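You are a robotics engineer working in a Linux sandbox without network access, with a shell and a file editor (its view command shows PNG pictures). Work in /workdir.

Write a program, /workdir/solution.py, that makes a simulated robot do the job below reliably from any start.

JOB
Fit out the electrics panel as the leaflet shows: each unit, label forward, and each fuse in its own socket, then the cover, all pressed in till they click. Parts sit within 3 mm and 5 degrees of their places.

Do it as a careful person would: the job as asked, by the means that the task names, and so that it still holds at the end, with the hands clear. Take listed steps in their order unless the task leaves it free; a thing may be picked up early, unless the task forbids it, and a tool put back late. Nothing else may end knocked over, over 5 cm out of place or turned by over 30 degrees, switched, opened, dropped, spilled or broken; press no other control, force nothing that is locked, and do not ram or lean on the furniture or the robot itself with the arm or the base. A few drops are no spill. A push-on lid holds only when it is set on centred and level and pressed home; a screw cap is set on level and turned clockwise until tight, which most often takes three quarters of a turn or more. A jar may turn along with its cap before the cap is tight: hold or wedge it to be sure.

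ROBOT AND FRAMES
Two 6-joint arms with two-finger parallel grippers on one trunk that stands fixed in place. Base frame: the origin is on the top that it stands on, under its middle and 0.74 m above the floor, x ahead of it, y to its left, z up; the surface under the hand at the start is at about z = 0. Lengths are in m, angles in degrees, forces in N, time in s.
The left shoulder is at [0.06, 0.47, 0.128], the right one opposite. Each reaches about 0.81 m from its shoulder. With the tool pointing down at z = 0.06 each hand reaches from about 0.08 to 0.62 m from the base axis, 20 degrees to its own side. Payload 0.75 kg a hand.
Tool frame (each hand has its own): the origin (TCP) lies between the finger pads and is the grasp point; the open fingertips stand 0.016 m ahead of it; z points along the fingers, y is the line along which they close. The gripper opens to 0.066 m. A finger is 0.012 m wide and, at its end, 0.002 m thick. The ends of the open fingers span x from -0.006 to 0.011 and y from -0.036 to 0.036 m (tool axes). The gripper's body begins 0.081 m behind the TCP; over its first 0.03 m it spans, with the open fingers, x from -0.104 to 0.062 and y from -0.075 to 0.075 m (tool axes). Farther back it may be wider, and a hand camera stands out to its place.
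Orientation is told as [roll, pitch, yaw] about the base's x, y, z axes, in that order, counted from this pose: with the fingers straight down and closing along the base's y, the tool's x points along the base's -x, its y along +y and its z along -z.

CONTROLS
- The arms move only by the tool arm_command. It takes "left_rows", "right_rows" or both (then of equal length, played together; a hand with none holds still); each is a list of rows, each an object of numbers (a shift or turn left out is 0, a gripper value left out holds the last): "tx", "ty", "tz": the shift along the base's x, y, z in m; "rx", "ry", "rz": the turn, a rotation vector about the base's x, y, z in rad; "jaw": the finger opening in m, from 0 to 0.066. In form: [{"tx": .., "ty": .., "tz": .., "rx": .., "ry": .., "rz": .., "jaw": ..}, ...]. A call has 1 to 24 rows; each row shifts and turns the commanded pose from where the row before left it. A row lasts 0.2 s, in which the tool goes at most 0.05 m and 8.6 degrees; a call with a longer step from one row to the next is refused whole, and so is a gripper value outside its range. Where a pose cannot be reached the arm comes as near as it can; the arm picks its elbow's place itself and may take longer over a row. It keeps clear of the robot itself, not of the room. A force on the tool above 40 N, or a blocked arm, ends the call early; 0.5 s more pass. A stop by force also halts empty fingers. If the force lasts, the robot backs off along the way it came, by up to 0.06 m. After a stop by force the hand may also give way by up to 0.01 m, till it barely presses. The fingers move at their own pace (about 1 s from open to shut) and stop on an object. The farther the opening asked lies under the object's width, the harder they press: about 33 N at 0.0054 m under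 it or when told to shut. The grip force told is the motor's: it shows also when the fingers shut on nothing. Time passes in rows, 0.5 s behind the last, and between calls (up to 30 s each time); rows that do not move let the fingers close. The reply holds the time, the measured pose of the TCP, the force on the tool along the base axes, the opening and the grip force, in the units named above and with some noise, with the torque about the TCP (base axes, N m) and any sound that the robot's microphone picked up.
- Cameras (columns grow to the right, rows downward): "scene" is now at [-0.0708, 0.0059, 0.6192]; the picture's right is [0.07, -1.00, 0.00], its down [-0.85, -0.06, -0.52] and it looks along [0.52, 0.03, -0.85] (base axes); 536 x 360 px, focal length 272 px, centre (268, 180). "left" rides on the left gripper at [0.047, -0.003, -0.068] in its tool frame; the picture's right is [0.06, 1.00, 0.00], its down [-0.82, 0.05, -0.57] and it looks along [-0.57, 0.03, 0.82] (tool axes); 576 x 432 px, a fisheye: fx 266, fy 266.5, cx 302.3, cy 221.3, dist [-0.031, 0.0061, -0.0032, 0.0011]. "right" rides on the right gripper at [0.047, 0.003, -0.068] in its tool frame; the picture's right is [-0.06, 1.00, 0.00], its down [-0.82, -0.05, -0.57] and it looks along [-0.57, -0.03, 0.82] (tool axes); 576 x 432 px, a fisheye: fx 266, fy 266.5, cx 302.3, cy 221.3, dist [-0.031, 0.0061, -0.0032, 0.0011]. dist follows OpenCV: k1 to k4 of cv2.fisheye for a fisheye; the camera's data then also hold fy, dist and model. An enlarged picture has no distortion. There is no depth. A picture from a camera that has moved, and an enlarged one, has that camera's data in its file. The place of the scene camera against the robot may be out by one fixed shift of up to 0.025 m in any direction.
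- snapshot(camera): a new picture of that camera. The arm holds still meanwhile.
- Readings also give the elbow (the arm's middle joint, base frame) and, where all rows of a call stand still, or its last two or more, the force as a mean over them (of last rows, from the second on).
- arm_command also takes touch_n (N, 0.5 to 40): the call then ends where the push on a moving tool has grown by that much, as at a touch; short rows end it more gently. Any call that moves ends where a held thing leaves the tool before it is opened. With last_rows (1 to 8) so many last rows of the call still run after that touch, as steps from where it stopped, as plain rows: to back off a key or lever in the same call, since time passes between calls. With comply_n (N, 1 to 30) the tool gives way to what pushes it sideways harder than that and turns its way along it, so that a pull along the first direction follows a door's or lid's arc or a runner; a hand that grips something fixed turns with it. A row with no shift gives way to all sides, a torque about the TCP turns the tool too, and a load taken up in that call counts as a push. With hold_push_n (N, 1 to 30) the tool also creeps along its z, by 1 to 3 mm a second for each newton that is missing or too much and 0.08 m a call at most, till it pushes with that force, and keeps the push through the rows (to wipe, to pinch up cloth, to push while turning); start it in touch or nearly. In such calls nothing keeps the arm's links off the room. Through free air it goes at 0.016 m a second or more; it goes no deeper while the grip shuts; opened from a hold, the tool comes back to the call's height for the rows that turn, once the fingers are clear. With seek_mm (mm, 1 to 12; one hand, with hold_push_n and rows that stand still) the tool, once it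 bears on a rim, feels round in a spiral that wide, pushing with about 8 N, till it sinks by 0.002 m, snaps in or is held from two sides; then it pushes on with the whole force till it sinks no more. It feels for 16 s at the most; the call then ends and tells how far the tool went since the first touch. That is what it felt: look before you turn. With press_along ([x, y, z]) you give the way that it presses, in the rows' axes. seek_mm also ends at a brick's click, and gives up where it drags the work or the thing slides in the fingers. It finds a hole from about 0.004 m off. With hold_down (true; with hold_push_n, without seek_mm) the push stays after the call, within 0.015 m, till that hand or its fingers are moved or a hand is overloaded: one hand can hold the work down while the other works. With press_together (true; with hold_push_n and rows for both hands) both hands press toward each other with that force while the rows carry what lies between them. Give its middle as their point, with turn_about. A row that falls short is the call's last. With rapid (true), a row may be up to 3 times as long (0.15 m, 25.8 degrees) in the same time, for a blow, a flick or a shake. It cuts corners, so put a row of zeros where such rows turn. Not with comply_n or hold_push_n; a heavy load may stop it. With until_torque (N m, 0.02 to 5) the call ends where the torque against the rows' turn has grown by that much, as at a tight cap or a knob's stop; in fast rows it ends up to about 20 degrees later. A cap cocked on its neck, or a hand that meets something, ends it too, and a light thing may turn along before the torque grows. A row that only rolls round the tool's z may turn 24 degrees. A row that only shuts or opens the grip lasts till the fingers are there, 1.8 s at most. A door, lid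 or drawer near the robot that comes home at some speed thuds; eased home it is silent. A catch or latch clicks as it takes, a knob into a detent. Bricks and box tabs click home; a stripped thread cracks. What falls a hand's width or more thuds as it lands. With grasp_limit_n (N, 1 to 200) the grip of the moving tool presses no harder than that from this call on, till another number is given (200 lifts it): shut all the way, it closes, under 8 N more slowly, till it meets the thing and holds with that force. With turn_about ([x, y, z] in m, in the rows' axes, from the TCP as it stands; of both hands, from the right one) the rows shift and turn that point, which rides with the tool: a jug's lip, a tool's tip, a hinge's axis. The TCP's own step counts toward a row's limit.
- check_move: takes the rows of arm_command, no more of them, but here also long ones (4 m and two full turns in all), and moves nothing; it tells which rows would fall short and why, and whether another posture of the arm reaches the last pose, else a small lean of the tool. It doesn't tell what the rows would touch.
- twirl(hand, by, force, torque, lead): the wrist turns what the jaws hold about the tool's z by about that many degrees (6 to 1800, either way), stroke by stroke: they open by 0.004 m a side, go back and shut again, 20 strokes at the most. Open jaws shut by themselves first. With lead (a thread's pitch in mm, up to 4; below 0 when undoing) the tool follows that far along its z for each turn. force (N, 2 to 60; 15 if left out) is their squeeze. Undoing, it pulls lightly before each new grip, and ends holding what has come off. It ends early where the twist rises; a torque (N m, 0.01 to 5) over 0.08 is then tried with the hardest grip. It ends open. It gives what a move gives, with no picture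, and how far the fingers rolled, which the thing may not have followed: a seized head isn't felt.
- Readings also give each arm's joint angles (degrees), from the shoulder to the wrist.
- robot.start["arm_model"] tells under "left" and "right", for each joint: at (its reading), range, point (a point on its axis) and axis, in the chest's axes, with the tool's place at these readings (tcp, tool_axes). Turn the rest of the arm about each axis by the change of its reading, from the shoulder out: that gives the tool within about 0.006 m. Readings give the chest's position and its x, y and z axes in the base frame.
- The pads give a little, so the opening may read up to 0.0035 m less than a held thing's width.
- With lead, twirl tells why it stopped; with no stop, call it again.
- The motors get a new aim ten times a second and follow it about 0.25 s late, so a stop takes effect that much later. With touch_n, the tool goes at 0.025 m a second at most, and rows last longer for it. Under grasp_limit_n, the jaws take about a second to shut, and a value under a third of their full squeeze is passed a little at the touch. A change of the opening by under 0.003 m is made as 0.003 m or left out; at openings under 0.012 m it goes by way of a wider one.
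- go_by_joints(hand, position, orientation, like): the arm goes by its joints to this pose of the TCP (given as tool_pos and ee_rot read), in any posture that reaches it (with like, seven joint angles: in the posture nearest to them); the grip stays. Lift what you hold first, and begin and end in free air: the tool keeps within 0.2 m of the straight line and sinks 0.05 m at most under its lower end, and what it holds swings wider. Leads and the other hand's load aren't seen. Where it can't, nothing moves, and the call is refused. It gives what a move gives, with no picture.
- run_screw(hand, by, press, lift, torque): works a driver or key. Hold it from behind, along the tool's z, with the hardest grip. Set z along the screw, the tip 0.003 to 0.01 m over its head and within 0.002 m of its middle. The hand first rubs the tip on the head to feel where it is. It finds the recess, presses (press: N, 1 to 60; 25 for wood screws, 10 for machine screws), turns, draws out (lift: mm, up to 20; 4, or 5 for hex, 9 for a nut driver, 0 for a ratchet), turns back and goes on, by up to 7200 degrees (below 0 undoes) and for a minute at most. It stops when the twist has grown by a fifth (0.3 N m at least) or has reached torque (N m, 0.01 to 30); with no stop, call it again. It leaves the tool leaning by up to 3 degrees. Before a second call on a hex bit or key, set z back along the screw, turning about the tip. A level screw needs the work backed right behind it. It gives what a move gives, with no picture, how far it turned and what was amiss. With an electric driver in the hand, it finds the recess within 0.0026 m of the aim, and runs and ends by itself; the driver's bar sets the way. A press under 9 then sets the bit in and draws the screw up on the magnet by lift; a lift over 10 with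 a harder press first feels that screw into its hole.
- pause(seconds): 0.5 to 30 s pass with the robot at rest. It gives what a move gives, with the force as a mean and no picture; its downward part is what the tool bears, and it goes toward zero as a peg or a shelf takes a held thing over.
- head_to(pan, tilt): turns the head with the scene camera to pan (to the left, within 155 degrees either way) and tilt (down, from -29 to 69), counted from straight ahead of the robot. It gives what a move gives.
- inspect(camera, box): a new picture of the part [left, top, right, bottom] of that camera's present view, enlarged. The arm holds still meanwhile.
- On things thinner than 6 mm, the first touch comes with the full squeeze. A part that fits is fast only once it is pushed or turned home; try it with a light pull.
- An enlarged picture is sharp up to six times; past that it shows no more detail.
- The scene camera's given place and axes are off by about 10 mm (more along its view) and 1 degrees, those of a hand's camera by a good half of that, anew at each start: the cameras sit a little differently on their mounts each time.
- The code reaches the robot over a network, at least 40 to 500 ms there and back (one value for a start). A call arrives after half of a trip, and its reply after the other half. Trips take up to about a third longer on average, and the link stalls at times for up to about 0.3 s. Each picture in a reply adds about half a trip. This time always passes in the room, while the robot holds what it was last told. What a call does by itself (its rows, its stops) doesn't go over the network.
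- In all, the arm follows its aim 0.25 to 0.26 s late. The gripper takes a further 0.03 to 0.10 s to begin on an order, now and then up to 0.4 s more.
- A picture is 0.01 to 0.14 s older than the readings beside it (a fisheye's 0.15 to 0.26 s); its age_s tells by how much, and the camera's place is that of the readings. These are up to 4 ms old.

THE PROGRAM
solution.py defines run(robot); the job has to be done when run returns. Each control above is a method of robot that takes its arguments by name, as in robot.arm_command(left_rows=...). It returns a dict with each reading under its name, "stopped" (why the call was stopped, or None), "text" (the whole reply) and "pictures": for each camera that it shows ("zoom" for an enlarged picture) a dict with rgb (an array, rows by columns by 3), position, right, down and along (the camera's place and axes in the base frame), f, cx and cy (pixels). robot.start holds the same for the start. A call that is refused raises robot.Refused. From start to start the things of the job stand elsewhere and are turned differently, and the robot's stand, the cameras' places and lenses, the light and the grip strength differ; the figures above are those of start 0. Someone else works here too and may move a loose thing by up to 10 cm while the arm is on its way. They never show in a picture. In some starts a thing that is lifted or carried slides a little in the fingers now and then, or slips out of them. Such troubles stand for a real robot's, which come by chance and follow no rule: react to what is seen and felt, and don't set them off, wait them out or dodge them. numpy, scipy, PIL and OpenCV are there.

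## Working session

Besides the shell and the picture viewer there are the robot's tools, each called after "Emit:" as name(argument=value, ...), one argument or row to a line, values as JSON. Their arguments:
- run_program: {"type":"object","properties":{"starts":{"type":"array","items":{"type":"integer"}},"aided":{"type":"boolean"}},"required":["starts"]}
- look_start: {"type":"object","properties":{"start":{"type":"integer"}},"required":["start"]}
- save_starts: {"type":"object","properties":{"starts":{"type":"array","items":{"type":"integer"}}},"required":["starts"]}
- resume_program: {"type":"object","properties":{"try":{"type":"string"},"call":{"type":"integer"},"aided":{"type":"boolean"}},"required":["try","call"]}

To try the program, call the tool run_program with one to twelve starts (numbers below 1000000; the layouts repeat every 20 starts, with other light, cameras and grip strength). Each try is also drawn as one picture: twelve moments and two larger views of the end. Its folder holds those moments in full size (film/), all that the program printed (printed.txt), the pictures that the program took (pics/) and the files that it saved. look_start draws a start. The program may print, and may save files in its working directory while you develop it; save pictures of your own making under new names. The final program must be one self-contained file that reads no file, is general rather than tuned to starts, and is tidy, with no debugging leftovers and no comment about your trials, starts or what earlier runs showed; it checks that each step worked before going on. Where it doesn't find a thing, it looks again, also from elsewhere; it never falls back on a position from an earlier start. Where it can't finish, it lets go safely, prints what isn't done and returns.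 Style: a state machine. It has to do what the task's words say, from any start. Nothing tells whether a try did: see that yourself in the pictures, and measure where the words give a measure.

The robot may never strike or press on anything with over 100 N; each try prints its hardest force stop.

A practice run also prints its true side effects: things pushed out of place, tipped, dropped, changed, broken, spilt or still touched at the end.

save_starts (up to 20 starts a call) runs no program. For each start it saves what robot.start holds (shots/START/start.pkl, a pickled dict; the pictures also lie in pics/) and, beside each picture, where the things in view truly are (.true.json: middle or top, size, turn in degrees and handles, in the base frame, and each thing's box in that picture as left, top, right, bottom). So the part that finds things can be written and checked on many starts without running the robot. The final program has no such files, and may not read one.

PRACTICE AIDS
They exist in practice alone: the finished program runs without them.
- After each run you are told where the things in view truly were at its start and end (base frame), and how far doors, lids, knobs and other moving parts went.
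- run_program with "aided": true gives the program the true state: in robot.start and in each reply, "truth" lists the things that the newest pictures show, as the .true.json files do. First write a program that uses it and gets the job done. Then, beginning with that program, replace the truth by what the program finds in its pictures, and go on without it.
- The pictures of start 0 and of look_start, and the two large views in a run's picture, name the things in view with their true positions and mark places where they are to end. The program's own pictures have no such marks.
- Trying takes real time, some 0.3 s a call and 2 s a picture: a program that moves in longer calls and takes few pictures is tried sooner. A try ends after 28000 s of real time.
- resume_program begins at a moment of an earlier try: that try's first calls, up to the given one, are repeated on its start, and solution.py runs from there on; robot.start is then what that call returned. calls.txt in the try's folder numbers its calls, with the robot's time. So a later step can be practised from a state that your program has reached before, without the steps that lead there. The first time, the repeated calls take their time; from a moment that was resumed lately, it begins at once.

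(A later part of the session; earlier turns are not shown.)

```bash
cd /workdir; ls; ls src; cat tmp/cfg.py; cp -r src tmp/src_060; python dev/build.py tmp/solution_060.py; awk 'length>130' tmp/solution_060.py | head; wc -l tmp/solution_060.py; diff <(cat tmp/solution_051.py) tmp/solution_060.py | head -400
```

```text
__pycache__
dev
mont.py
pics
runs
shots
solution.py
src
start0
tmp
a_head.py
b_shape.py
c_models.py
c_parts.py
d_vision.py
e_kinematics.py
f_robot.py
g_paths.py
h_holds.py
i_job.py
resume='053_start511/ckpt/265.pkl'
def edit(job,state):
    job.todo=[]
    first=Job.insert; seen=[]
    def insert(self):
        if seen: return first(self)
        seen.append(1); return State.PUT_DOWN
    Job.insert=insert
    return State.PUT_DOWN
unused def set_up; unused def choose; unused def find; unused def search; unused def pick; unused def drag; unused def inspect; unused def hand_over; unused def press; unused def put_down; unused def recover; unused def let_go; unused def finish; 2357 lines
                      for x in np.linspace(-0.11, 0.11, 9) for y in np.linspace(-0.26, 0.26, 21) if abs(y) > 0.14 or abs(x) > 0.1])
2356 tmp/solution_060.py
974c974,976
<     """Whether the edges in a view show that a unit's plug is at the other end than at T."""
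---
>     """Whether the edges in a view show that a square unit's plug is at the other end than at T."""
>     if part.round or not part.keyed:
>         return False
976c978
<                   for twin in part.twins[:2]) for P in (T, T @ part.flip)]
---
>                   for twin in part.twins) for P in (T, T @ part.flip)]
1176a1179,1185
> def rows_between(A, B, longest=(0.048, 0.145)):
>     """The rows of a command that lead from one pose to another, in steps no longer than this (m, rad)."""
>     step = np.r_[B[:3, 3] - A[:3, 3], rotvec(B[:3, :3] @ A[:3, :3].T)]
>     count = int(np.max(np.linalg.norm(step.reshape(2, 3), axis=1) / longest)) + 1
>     return [dict(zip(("tx", "ty", "tz", "rx", "ry", "rz"), (step / count).tolist())) for _ in range(count)]
> 
> 
1225a1235,1243
>     def permitted(self, T, opening):
>         """Whether the robot, which keeps clear of its own body, lets the hand come to a pose."""
>         if room_for(self.bodies(self.posture(T), opening)[:2], self.rig.trunk(), 0.04) >= 0.04:
>             return True
>         way = [*np.linspace(self.q, self.posture(T @ shift(z=-STANDOFF)), 5)[1:], self.posture(T)]
>         aims = [self.aim] + [self.command_for(q, 0) for q in way]
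>         rows = [dict(row, jaw=float(opening)) for A, B in itertools.pairwise(aims) for row in rows_between(A, B, np.inf)]
>         return "fall short" not in self.rig.call("check_move", **{self.side + "_rows": rows})["text"]
> 
1230,1232c1248
<             step = np.r_[aim[:3, 3] - self.aim[:3, 3], rotvec(aim[:3, :3] @ self.aim[:3, :3].T)]
<             count = int(max(np.linalg.norm(step[:3]) / 0.048, np.linalg.norm(step[3:]) / 0.145)) + 1
<             rows += [dict(zip(("tx", "ty", "tz", "rx", "ry", "rz"), (step / count).tolist())) for _ in range(count)]
---
>             rows += rows_between(self.aim, aim)
1369a1386,1388
>     def trunk(self):
>         return [(shape, self.base) for shape in TRUNK]
> 
1618c1637
<     return ((0.006 - room) / 0.0035) ** 2 if room > 0.001 else np.inf
---
>     return ((0.006 - room) / 0.0035) ** 2 if room > 0.001 and arm.permitted(T, max(openings)) else np.inf
1631a1651,1653
>     if part.round and abs(T[2, 2]) < 0.5:
>         # Any other way than along its axis, it would roll.
>         ways = np.outer((1, -1), unit(T[:3, 2] * (1, 1, 0)))
1640a1663,1680
> def free_spot(part, hold, obstacles):
>     """A pose in which a hand can lay a part on the board, clear of all else, or None. obstacles starts with table and board."""
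>     arm, grip, width = hold
>     level = spin(2, np.arctan2(-grip[0, 1], grip[1, 1]) * part.round).T
>     sides = [side @ level for side in [turn(EX, 90 * k) for k in range(4)] + [turn(EY, 90), turn(EY, -90)]]
>     heights = [BOARD_TOP * MM - apply(side, part.shape.corners - part.middle)[:, 2].min() for side in sides]
>     poses = np.array([shift(x, y, z) @ turn(EZ, yaw) @ side @ shift(*-part.middle)
>                       for side, z in zip(sides, heights) for yaw in range(0, 360, 30)
>                       for x in np.linspace(-0.11, 0.11, 9) for y in np.linspace(-0.26, 0.26, 21) if abs(y) > 0.14 or abs(x) > 0.1])
>     costs = reach_costs(arm, [poses @ grip, poses @ grip @ shift(z=-STANDOFF)], 15) + lean_costs(poses @ grip, 40, 85)
>     costs += np.abs(poses[:, :2, 3] / (0.14, 0.3)).max(1)
>     for T in poses[np.argsort(costs)[:np.isfinite(costs).sum()]]:
>         free = clearance((part.shape, T), obstacles[2:], 0.01) >= 0.01
>         if free and np.isfinite(crowding(arm, shift(z=0.0015) @ T @ grip, [wide_enough(width)], obstacles)):
>             return T
>     return None
> 
> 
1828a1869,1873
>     def lower(self, arm):
>         """Lowers what a hand holds till it touches."""
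>         arm.engaged = True
>         arm.sink(np.clip(apply(arm.tool() @ arm.held, self.part.shape.corners)[:, 2].min(), 0.001, 0.38), 8)
> 
1914c1959
<             if part.keyed and upended(part, T, view, known):
---
>             if upended(part, T, view, known):
1946c1991
<         if part.keyed and upended(part, T, view, known):
---
>         if upended(part, T, view, known):
1976c2021,2022
<         raise Trouble(f"the key of the {part.name} doesn't show")
---
>         arm.held = arm.held @ part.flip
>         raise Trouble(f"the key of the {part.name} doesn't show: its plug may be at the other end")
2013c2059
<     def fingertip_pose(self, point, way):
---
>     def fingertip_pose(self, point, way, most_lean):
2015,2017c2061,2063
<         poses = np.array([hand_pose(point, yaw, lean) @ shift(*-FINGERTIP)
<                           for yaw in range(0, 360, 15) for lean in ((0, 0), (15, 0), (-15, 0), (0, 15), (0, -15))])
<         options = []
---
>         leans = [(0, 0)] + [lean * R[:2, 0] for lean in (15, 30, 45) for R in spin(2, np.arange(8) * 45 * DEG)]
>         poses = np.array([hand_pose(point, yaw, lean) @ shift(*-FINGERTIP) for yaw in range(0, 360, 15) for lean in leans])
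>         options, least, best = [], np.inf, (None, None)
2019,2024c2065,2073
<             costs = reach_costs(arm, [poses, poses @ shift(z=-STANDOFF), shift(*way) @ poses], 15) + lean_costs(poses, 25, 50)
<             costs += np.abs(arm.posture(poses) - arm.q).mean(1)
<             options += [(cost + max(crowding(arm, P, [0], self.things(self.part)) for P in (T, shift(*way) @ T)), arm, T)
<                         for cost, T in zip(costs, poses) if cost < costs.min() + 3]
<         cost, arm, T = min(options, key=lambda option: option[0], default=(np.inf, None, None))
<         return (arm, T) if np.isfinite(cost) else (None, None)
---
>             costs = reach_costs(arm, [poses, poses @ shift(z=-STANDOFF), shift(*way) @ poses], 15)
>             costs += lean_costs(poses, 25, most_lean) + np.abs(arm.posture(poses) - arm.q).mean(1)
>             options += [(cost, arm, T) for cost, T in zip(costs, poses)]
>         for cost, arm, T in sorted(options, key=lambda option: option[0]):
>             if cost < least:
>                 cost += max(crowding(arm, P, [0], self.things(self.part)) for P in (T, shift(*way) @ T))
>             if cost < least:
>                 least, best = cost, (arm, T)
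>         return best
2072c2121
<         self.room = FIXTURES + [WALL, (LEAFLET, find_leaflet(rig.scene))] + [(shape, rig.base) for shape in TRUNK]
---
>         self.room = FIXTURES + [WALL, (LEAFLET, find_leaflet(rig.scene))] + rig.trunk()
2075c2124
<         self.room[-len(TRUNK):] = [(shape, rig.base) for shape in TRUNK]
---
>         self.room[-len(TRUNK):] = rig.trunk()
2134c2183
<         arm, T = self.fingertip_pose(top_of(part, place), way)
---
>         arm, T = self.fingertip_pose(top_of(part, place), way, 50)
2141c2190,2191
<         arm.creep(FINGERTIP, top - 0.001 * EZ)
---
>         if arm.creep(FINGERTIP, top - 0.001 * EZ) > 0.008:
>             raise Trouble(f"something is in the way of the {arm.side} hand")
2242c2292
<         arm, T = self.fingertip_pose(apply(part.seat, top), part.travel * EZ)
---
>         arm, T = self.fingertip_pose(apply(part.seat, top), part.travel * EZ, 20)
2256c2306
<         """Lays the held part on a free spot of the board."""
---
>         """Lays the held part on a free spot of the board, or else feels its way down in front of the panel."""
2258,2272c2308,2313
<         obstacles, grip = self.things() + self.rig.other(arm).bodies(), inv(arm.held)
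<         sides = [turn(EX, 90 * k) for k in range(4)] + [turn(EY, 90), turn(EY, -90)]
<         poses = np.array([shift(x, y, (BOARD_TOP + 1.5) * MM - apply(side, part.shape.corners - part.middle)[:, 2].min())
<                           @ turn(EZ, yaw) @ side @ shift(*-part.middle) for side in sides for yaw in range(0, 360, 30)
<                           for x in np.arange(-0.09, 0.1, 0.03) for y in np.arange(-0.25, 0.26, 0.025) if abs(y) > 0.14])
<         costs = reach_costs(arm, [poses @ grip, poses @ grip @ shift(z=-STANDOFF)], 15) + lean_costs(poses @ grip, 40, 85)
<         for T in poses[np.argsort(costs)[:np.isfinite(costs).sum()]]:
<             free = clearance((part.shape, T), obstacles[2:], 0.015) >= 0.015
<             if free and np.isfinite(crowding(arm, T @ grip, [OPEN], obstacles)):
<                 self.travel(arm, arm.posture(shift(z=0.04) @ T @ grip))
<                 arm.engaged = True
<                 arm.creep(apply(arm.held, part.middle), apply(T, part.middle), 0.002)
<                 arm.relax()
<                 self.places[part] = T
<                 break
---
>         self.park(self.rig.other(arm))
>         grip, opening = inv(arm.held), wide_enough(self.holds[0].width)
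>         T = free_spot(part, Hold(arm, grip, self.holds[0].width), self.things())
>         if T is None:
>             self.travel(arm, arm.posture(hand_pose((-0.11, -0.06 * arm.chain.sign, 0.11))))
>             self.lower(arm)
2274,2276c2315,2320
<             self.park(self.rig.other(arm))
<             self.travel(arm, arm.posture(hand_pose((-0.05, -0.22 * arm.chain.sign, 0.09))))
<         self.withdraw(arm, wide_enough(self.holds[0].width))
---
>             self.travel(arm, arm.posture(shift(z=0.04) @ T @ grip))
>             arm.engaged = True
>             arm.creep(apply(arm.held, part.middle), apply(T, part.middle))
>             arm.relax()
>             self.places[part] = T
>         self.withdraw(arm, opening)
2302c2346
<             arm.sink(np.clip(apply(arm.tool() @ arm.held, self.part.shape.corners)[:, 2].min(), 0.001, 0.38), 8)
---
>             self.lower(arm)
```

```bash
cd /workdir; grep -n "linspace(-0.11" -B8 -A10 src/h_holds.py; awk 'length>120' tmp/solution_060.py | wc -l; sed -n 1,60p tmp/solution_060.py
```

```text
131-def free_spot(part, hold, obstacles):
132-    """A pose in which a hand can lay a part on the board, clear of all else, or None. obstacles starts with table and board."""
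133-    arm, grip, width = hold
134-    level = spin(2, np.arctan2(-grip[0, 1], grip[1, 1]) * part.round).T
135-    sides = [side @ level for side in [turn(EX, 90 * k) for k in range(4)] + [turn(EY, 90), turn(EY, -90)]]
136-    heights = [BOARD_TOP * MM - apply(side, part.shape.corners - part.middle)[:, 2].min() for side in sides]
137-    poses = np.array([shift(x, y, z) @ turn(EZ, yaw) @ side @ shift(*-part.middle)
138-                      for side, z in zip(sides, heights) for yaw in range(0, 360, 30)
139:                      for x in np.linspace(-0.11, 0.11, 9) for y in np.linspace(-0.26, 0.26, 21) if abs(y) > 0.14 or abs(x) > 0.1])
140-    costs = reach_costs(arm, [poses @ grip, poses @ grip @ shift(z=-STANDOFF)], 15) + lean_costs(poses @ grip, 40, 85)
141-    costs += np.abs(poses[:, :2, 3] / (0.14, 0.3)).max(1)
142-    for T in poses[np.argsort(costs)[:np.isfinite(costs).sum()]]:
143-        free = clearance((part.shape, T), obstacles[2:], 0.01) >= 0.01
144-        if free and np.isfinite(crowding(arm, shift(z=0.0015) @ T @ grip, [wide_enough(width)], obstacles)):
145-            return T
146-    return None
147-
148-
149-@functools.cache
51
"""Fits out the electrics panel: four units, three fuses and the fuse cover.

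Cameras and parts are located by fitting solid models to the edges in enlarged pictures. The world
frame is that of the panel: origin on the table under its middle, x away from its labelled front.
"""
import collections
import copy
import enum
import functools
import itertools
import re

import cv2
import numpy as np
from scipy.optimize import least_squares
from scipy.sparse import csr_matrix
from scipy.spatial import ConvexHull
from scipy.spatial.distance import cdist
from scipy.spatial.transform import Rotation

MM = 0.001
DEG = np.pi / 180
EX, EY, EZ = np.eye(3)


# ---------------------------------------------------------------- rigid motions

def unit(v):
    v = np.asarray(v, float)
    return v / np.maximum(np.linalg.norm(v, axis=-1, keepdims=True), 1e-12)


def rot(vector):
    return cv2.Rodrigues(np.asarray(vector, float).reshape(3, 1))[0]


def rotvec(matrix):
    return Rotation.from_matrix(matrix[:3, :3]).as_rotvec()


def pose(rotation=None, place=(0, 0, 0)):
    T = np.eye(4)
    if rotation is not None:
        T[:3, :3] = rotation
    T[:3, 3] = place
    return T


def shift(x=0.0, y=0.0, z=0.0):
    return pose(None, (x, y, z))


def turn(axis, degrees):
    return pose(rot(np.asarray(axis) * degrees * DEG))


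def inv(T):
    return pose(T[:3, :3].T, -T[:3, :3].T @ T[:3, 3])
```

```bash
cd /workdir; sed -n 1130,1480p tmp/solution_060.py
```

```text
    def jacobian(self, q):
        frames = self.frames(q)
        tcp = apply(frames[-1], (0, 0, FLANGE_TO_TCP))
        axes = np.array([F[:3, a] * s for F, a, s in zip(frames, JOINT_AXES, self.signs)])
        return np.c_[np.cross(axes, tcp - np.array(frames)[:, :3, 3]), axes].T

    def solve(self, T):
        """Joint angles with the elbow up and the wrist bent forward. Out of reach, the elbow is stretched."""
        wrist = T[..., :3, 3] - WRIST_TO_TCP * T[..., :3, 2] - self.shoulder
        heading, out = np.arctan2(wrist[..., 1], wrist[..., 0]), np.hypot(wrist[..., 0], wrist[..., 1])
        bend = np.arccos(np.clip(((wrist ** 2).sum(-1) - UPPER_ARM ** 2 - FOREARM ** 2) / (2 * UPPER_ARM * FOREARM), -1, 1))
        lean = np.arctan2(out, wrist[..., 2]) - np.arctan2(FOREARM * np.sin(bend), UPPER_ARM + FOREARM * np.cos(bend))
        R = spin(1, -lean - bend) @ spin(2, -heading) @ T
        return self.signs * np.stack([heading, lean - CRANK, bend + CRANK, np.arctan2(R[..., 1, 2], R[..., 0, 2]),
                                      np.arccos(np.clip(R[..., 2, 2], -1, 1)), np.arctan2(R[..., 2, 1], -R[..., 2, 0])], -1)


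def leeway(q):
    """How far (degrees) a posture lies inside the working range."""
    return np.minimum(q - JOINT_LOW, JOINT_HIGH - q).min(-1) / DEG


def hand_pose(place, yaw=0.0, lean=(0.0, 0.0)):
    """A tool pose with the fingers down, turned by yaw and then leant about x and y (degrees)."""
    return pose(rot(np.r_[lean, 0] * DEG) @ rot(EZ * yaw * DEG) @ DOWN, place)


def read_pose(reply, side):
    R = Rotation.from_euler("xyz", reply[side + "_ee_rot"], degrees=True).as_matrix() @ DOWN
    return pose(R, reply[side + "_tool_pos"])


# ---------------------------------------------------------------- the arms and cameras

OPEN = 0.066
# How far (degrees) a command has to lead each joint: for each N m of load, and to overcome its friction.
GIVE = np.array([0.3, 0.22, 0.11, 0.55, 0.4, 0.6])
FRICTION = np.array([0.17, 0.6, 0.2, 0.19, 0.27, 0.21])
FRICTION_BY_LOAD = np.array([0, 0.09, 0.09, 0.1, 0, 0])
MASSES = ((1, (0.02, 0, 0.2), 0.8), (2, (0, 0, 0.1), 0.32), (3, (0, 0, 0.05), 0.41), (4, (0, 0, 0.05), 0.12),
          (5, (-0.012, 0, 0), 0.6))
WIDE_BOX, FINGER_BOX = (122, 0, 482, 360), (152, 20, 452, 320)


class Trouble(Exception):
    """A step did not go as it should."""


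def rows_between(A, B, longest=(0.048, 0.145)):
    """The rows of a command that lead from one pose to another, in steps no longer than this (m, rad)."""
    step = np.r_[B[:3, 3] - A[:3, 3], rotvec(B[:3, :3] @ A[:3, :3].T)]
    count = int(np.max(np.linalg.norm(step.reshape(2, 3), axis=1) / longest)) + 1
    return [dict(zip(("tx", "ty", "tz", "rx", "ry", "rz"), (step / count).tolist())) for _ in range(count)]


class Arm:
    """One arm with its camera. Postures are joint angles as read; poses are true ones, in the world."""

    def __init__(self, rig, side):
        self.rig, self.side, self.chain = rig, side, Chain(side)
        self.lens = rig.robot.start["pictures"][side]
        self.told_mount = inv(read_pose(rig.robot.start, side)) @ View(self.lens).told
        self.mount, self.offsets = self.told_mount, np.zeros(6)
        self.mount_prior = (self.told_mount, weights((3, 3, 7), 0.6))
        self.read(rig.robot.start)
        self.aim, self.aim_known, self.lead = self.chain.tool(self.q), False, 0
        self.part, self.held, self.engaged = None, None, False
        self.rest = self.chain.solve(hand_pose((0.2, -0.42 * self.chain.sign, 0.24), 20 * self.chain.sign))

    def read(self, reply):
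        self.q = self.chain.solve(read_pose(reply, self.side))
        self.opening = reply[self.side + "_gripper_width"]
        self.force = np.array(reply[self.side + "_contact_force"])

    def tool(self, q=None):
        return self.rig.base @ self.chain.tool((self.q if q is None else q) + self.offsets)

    def posture(self, T):
        return self.chain.solve(inv(self.rig.base) @ T) - self.offsets

    def bodies(self, q=None, opening=None):
        """The fingers, the palm and the links."""
        q = self.q if q is None else q
        frames, T = self.chain.frames(q + self.offsets), self.tool(q)
        return ([(fingers(self.opening if opening is None else opening), T), (PALM, T)]
                + [(shape, self.rig.base @ frames[k]) for k, shape in LINKS.items()])

    def cargo(self, q=None):
        return [(self.part.shape, self.tool(q) @ self.held)] if self.part else []

    def leads(self, q):
        """How far the motors' aims must lead a posture to bear the arm's weight, and to overcome friction."""
        frames, load = self.chain.frames(q), np.zeros(6)
        for link, centre, mass in MASSES:
            for j in range(link + 1):
                lever = apply(frames[link], centre) - frames[j][:3, 3]
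                load[j] += 9.81 * mass * self.chain.signs[j] * (frames[j][:2, JOINT_AXES[j]] @ (-lever[1], lever[0]))
        return -DEG * GIVE * load, DEG * (FRICTION + FRICTION_BY_LOAD * np.abs(load))

    def command_for(self, q, heading):
        """The pose to command so that the soft joints, moving in these directions, come to this posture."""
        weight, friction = self.leads(q)
        return self.chain.tool(q + weight + heading * friction)

    def permitted(self, T, opening):
        """Whether the robot, which keeps clear of its own body, lets the hand come to a pose."""
        if room_for(self.bodies(self.posture(T), opening)[:2], self.rig.trunk(), 0.04) >= 0.04:
            return True
        way = [*np.linspace(self.q, self.posture(T @ shift(z=-STANDOFF)), 5)[1:], self.posture(T)]
        aims = [self.aim] + [self.command_for(q, 0) for q in way]
        rows = [dict(row, jaw=float(opening)) for A, B in itertools.pairwise(aims) for row in rows_between(A, B, np.inf)]
        return "fall short" not in self.rig.call("check_move", **{self.side + "_rows": rows})["text"]

    def send(self, aims, jaw=None, **options):
        """Commands these poses one after the other."""
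        rows = []
        for aim in aims:
            rows += rows_between(self.aim, aim)
            self.aim = aim
        if jaw is not None:
            rows[0]["jaw"] = float(np.clip(jaw, 0, OPEN))
        for k in range(0, len(rows), 24):
            stopped = self.rig.call("arm_command", **{self.side + "_rows": rows[k:k + 24]}, **options)["stopped"]
            if stopped:
                self.forget_aim()
                raise Trouble(f"the {self.side} arm was stopped: {stopped}")

    def follow(self, postures, pace=1.0, jaw=None):
        """Goes through postures, straight in joint space, and leaves the motors slack at the last."""
        aims, start = [], self.q
        for goal in postures:
            probe = self.chain.tool(np.linspace(start, goal, 7))
            speed = np.max([gap(a, b) for a, b in zip(probe, probe[1:])], 0) * 6 / (0.036, 7.5)
            heading = np.clip((goal - start) / (0.08 * DEG), -1, 1)
            aims += [self.command_for(q, heading) for q in np.linspace(start, goal, int(speed.max() / pace) + 2)[1:]]
            start = goal
        self.send(aims + [aims[-1]] * 3 + [self.command_for(start, 0)], jaw)
        miss = (self.q - start) * (0.4 if self.aim_known else 1.0)
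        self.aim, self.aim_known, self.lead = self.command_for(start + miss, 0), True, 0

    def line(self, T, stride=0.03):
        """Postures on the straight way to a pose."""
        start = self.tool()
        distance, turned = gap(start, T)
        way = untwist(inv(start) @ T)
        return [self.posture(start @ twist(way * k)) for k in np.linspace(0, 1, int(max(distance / stride, turned / 10)) + 2)[1:]]

    def creep(self, point, goal, within=0.0011, stride=0.007):
        """Brings a point of the tool straight to a goal, unless it is held back. Gives what is left of the way."""
        start = apply(self.tool(), point)
        count, way = int(np.linalg.norm(goal - start) / stride) + 1, unit(goal - start)
        change = self.posture(shift(*(goal - start) / count) @ self.tool()) - self.q
        lead = 0.8 * np.sign(change) * (np.abs(change) > 0.04 * DEG)
        first, self.lead = self.chain.solve(self.aim) + (lead - self.lead) * self.leads(self.q)[1], lead
        self.send([self.chain.tool(first + k * change) for k in (0.5, 1)])
        for k in range(1, count + 7):
            miss = start + (goal - start) * min(k / count, 1) - apply(self.tool(), point)
            strain = (self.aim - self.command_for(self.q, lead))[:3, 3]
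            miss -= way * min(miss @ way, 0) * (k >= count)
            if (k >= count and np.abs(miss).max() < within) or np.linalg.norm(strain) > 0.01:
                break
            self.send([shift(*((goal - start) / count * (k < count) + 0.75 * miss) @ self.rig.base[:3, :3]) @ self.aim])
        return np.linalg.norm(goal - apply(self.tool(), point) if k < count else miss)

    def push(self, point):
        """Pushes a point of the tool straight down, harder and harder, till something clicks."""
        self.relax()
        start, level, down = self.tool(), self.q, -self.rig.base[2, :3]
        for _ in range(14):
            if self.rig.clicked or self.force[2] > 31:
                break
            lever = self.chain.tool(self.q)[:3, :3] @ point
            harder = 3.2 * DEG * GIVE * (np.r_[down, np.cross(lever, down)] @ self.chain.jacobian(self.q))
            deeper = self.posture(shift(z=(self.tool() - start)[2, 3]) @ start)
            self.send([self.chain.tool(self.chain.solve(self.aim) + deeper - level + harder)])
            level = deeper
        self.relax()

    def seek(self):
        """Feels round for a hole below what the hand holds, and presses it in."""
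        rows = self.side + "_rows"
        reply = self.rig.call("arm_command", **{rows: [{}] * 2}, hold_push_n=22, seek_mm=4, press_along=[0, 0, -1])
        if not reply["stopped"]:
            # A stop at a touch takes off the push that a fruitless search leaves behind.
            self.sink(0.016, 2)
        self.forget_aim()

    def sink(self, depth, touch):
        """Goes down by a depth at most, till the push on the tool has grown by touch (N)."""
        self.rig.call("arm_command", **{self.side + "_rows": [{"tz": -depth / 8}] * 8}, touch_n=touch)
        self.forget_aim()

    def wipe(self, way):
        """Moves the tool by a level way while it bears lightly on what lies below."""
        step = way @ self.rig.base[:3, :3]
        self.send([shift(*step * k) @ self.aim for k in np.linspace(0, 1, 12)], hold_push_n=3, press_along=[0, 0, -1])
        self.forget_aim()

    def forget_aim(self):
        self.aim, self.aim_known, self.lead = self.command_for(self.q, 0), False, 0

    def relax(self):
        """Gently takes all push off the motors."""
        way = untwist(inv(self.aim) @ self.command_for(self.q, 0))
        self.send([self.aim @ twist(way * k) for k in (0.3, 0.6, 0.85, 1)])
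        self.lead = 0

    def set_jaw(self, opening):
        """Opens or shuts the fingers and waits till they are there."""
        self.send([self.aim] * 3, opening)
        for _ in range(4):
            before = self.opening
            if abs(before - opening) < 0.001:
                break
            self.send([self.aim])
            if abs(self.opening - before) < 0.0003:
                break

    def enlarge(self, box_px):
        view = View(self.rig.call("inspect", camera=self.side, box=[float(b) for b in box_px])["pictures"]["zoom"])
        view.T, view.arm, view.q = self.tool() @ self.mount, self, self.q
        return view

    def look_at(self, point, radius):
        """An enlarged picture of what lies within a radius round a point."""
        c = apply(inv(self.tool() @ self.mount), point)
        off_axis = np.arctan2(np.hypot(*c[:2]), c[2])
        bent = off_axis * (1 + np.polyval(np.r_[self.lens["dist"][::-1], 0], off_axis ** 2))
        centre = np.array([self.lens["cx"], self.lens["cy"]]) + self.lens["f"] * bent * unit(c[:2])
        size = np.array(self.lens["rgb"].shape[1::-1])
        half = np.clip(self.lens["f"] * np.arctan(radius / np.linalg.norm(c)), 48, 180)
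        centre = np.clip(centre, half, size - half)
        return self.enlarge(np.r_[centre - half, centre + half])


class Rig:
    """The robot, with what has been learnt of where its arms and cameras truly are."""

    def __init__(self, robot):
        self.robot, self.base, self.clicked = robot, np.eye(4), False
        self.arms = [Arm(self, "left"), Arm(self, "right")]
        self.sightings, self.base_prior, self.scene, self.scene_pose = [], None, None, None

    def call(self, name, **arguments):
        reply = getattr(self.robot, name)(**arguments)
        if "left_tool_pos" in reply:
            for sound in re.findall(r"\b(snap|click|pop)", " ".join(re.findall(r"heard:.*", reply["text"]))):
                self.clicked = sound != "pop"
            for arm in self.arms:
                arm.read(reply)
        return reply

    def other(self, arm):
        return self.arms[1 - self.arms.index(arm)]

    def trunk(self):
        return [(shape, self.base) for shape in TRUNK]

    def bodies(self):
        return [body for arm in self.arms for body in arm.bodies()]

    def scene_view(self, points):
        """An enlarged picture from the scene camera that holds these points."""
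        self.scene.T = self.scene_pose
        pixels = self.scene.project(np.asarray(points)) + 0.5
        half = np.clip(((pixels.max(0) - pixels.min(0)) / self.scene.size).max(), 1 / 6, 1) * self.scene.size / 2
        centre = np.clip((pixels.max(0) + pixels.min(0)) / 2, half, self.scene.size - half)
        view = View(self.call("inspect", camera="scene", box=np.r_[centre - half, centre + half].tolist())["pictures"]["zoom"])
        view.T = self.scene_pose
        return view

    def find_station(self, tilt):
        """Places the scene camera, and with it the base, against the station. True if that is sure."""
        self.call("head_to", pan=0, tilt=tilt)
        height, width = self.robot.start["pictures"]["scene"]["rgb"].shape[:2]
        view = self.scene = View(self.call("inspect", camera="scene", box=[0, 0, width, height])["pictures"]["zoom"])
        candidates, fits = [], []
        for x, yaw in itertools.product((0.22, 0.28, 0.34, 0.4), range(-15, 16, 3)):
            view.T = inv(shift(x) @ turn(EZ, yaw)) @ view.told
            outline = Outline(view, STATION, HERE, (), 3)
            candidates += [(score, inv(swing(view, outline.pixels.mean(0), offset)) @ view.T)
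                           for score, offset in best_shifts(slide(view, outline, 40, 2), 2, 1)]
        for _, view.T in sorted(candidates, key=lambda c: -c[0])[:6]:
            fits.append(place_camera([view], (), weights(30, 5), (8, 5, 3, 2)))
        self.scene_pose = max(fits, key=lambda fit: fit.score).T
        fit = place_camera([self.scene_view(area(-0.15, 0.15, -0.31, 0.31))], (), weights(20, 3), (8, 4, 2))
        self.scene_pose = view.T = fit.T
        B = fit.T @ inv(view.told)
        middle = on_table(view.told[:3, 3], inv(B)[:3, 3])
        self.base = self.base_prior = spin(2, np.arctan2(B[1, 0] - B[0, 1], B[0, 0] + B[1, 1])) @ shift(*-middle)
        return fit.score > 0.55

    def measure_mount(self, arm):
        """Finds how a hand's camera sits on its mount from the look of the fingers at two openings."""
        backdrop = [(Shape([box(-2000, 2000, -2000, 2000, 300, 310, GREY, 0)]), HERE)]
        shots = []
        for opening in (0.03, OPEN):
            arm.set_jaw(opening)
            view = arm.enlarge(FINGER_BOX)
            view.T = arm.told_mount
            shots.append((view, fingers(arm.opening)))
        A = adjoint(inv(arm.told_mount))
        vague = A.T @ weights((4, 4, 9), 0.6) @ A
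        candidates = []
        for depth in np.arange(-18, 19, 6) * MM:
            start = shift(*depth * view.T[:3, 2])
            outline = Outline(view, shots[1][1], start, backdrop, 4)
            for _, offset in best_shifts(slide(view, outline, 44, 2), 2, 3):
                rays = view.rays([outline.pixels.mean(0), outline.pixels.mean(0) + offset])
                slid = shift(*(rays[1] - rays[0]) * 0.085) @ start
                wide = fit_pose([view], shots[1][1], slid, backdrop, (HERE, vague), (14, 8, 4, 2))
                narrow = fit_pose([shots[0][0]], shots[0][1], wide.T, backdrop, (wide.T, vague + wide.info), (4, 2))
                candidates.append((wide.score + narrow.score, narrow.T, vague + wide.info + narrow.info))
        score, T, info = max(candidates, key=lambda c: c[0])
        if score < 0.8:
            raise Trouble(f"the {arm.side} camera doesn't find the fingers")
        arm.mount = inv(T) @ arm.told_mount
        A = adjoint(arm.mount)
        arm.mount_prior = (arm.mount, A.T @ np.linalg.inv(np.linalg.inv(info) + np.linalg.inv(weights(0.15, 0.08))) @ A)

    def sight(self, view, others):
        """Places a hand's view against the station and, if that is sure, calibrates the arms anew with it."""
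        fit = locate(view, others)
        if fit.score < 0.52 or fit.count < 100:
            return False
        info = np.linalg.inv(np.linalg.inv(fit.info + weights(100, 50)) + np.linalg.inv(weights(0.3, 0.08)))
        self.sightings.append((view.arm, view.q, fit.T, np.linalg.cholesky(info).T))
        self.calibrate()
        return True

    def calibrate(self):
        """Finds the joint offsets, camera mounts and place of the base that agree best with all sightings."""
        scale = np.array([MM] * 3 + [DEG] * 3)

        def adopt(x):
            self.base = self.base_prior @ twist(x[24:] * scale)
            for arm, y in zip(self.arms, x[:24].reshape(2, 12)):
                arm.offsets, arm.mount = y[:6] * DEG, arm.mount_prior[0] @ twist(y[6:] * scale)

        def errors(x):
            adopt(x)
            rows = [root @ untwist(inv(T) @ arm.tool(q) @ arm.mount) for arm, q, T, root in self.sightings]
            rows = [row / (1 + row @ row / 30) ** 0.25 for row in rows]
            for arm, y in zip(self.arms, x[:24].reshape(2, 12)):
                rows += [y[:6] / (1, 1, 1, 3, 3, 3), np.linalg.cholesky(arm.mount_prior[1]).T @ (y[6:] * scale)]
            return np.concatenate(rows + [x[24:] / (20, 20, 0.5, 0.05, 0.05, 1.5)])

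        start = [np.r_[arm.offsets / DEG, untwist(inv(arm.mount_prior[0]) @ arm.mount) / scale] for arm in self.arms]
        start = np.concatenate(start + [untwist(inv(self.base_prior) @ self.base) / scale])
        adopt(least_squares(errors, start, ftol=1e-4, max_nfev=12).x)
```

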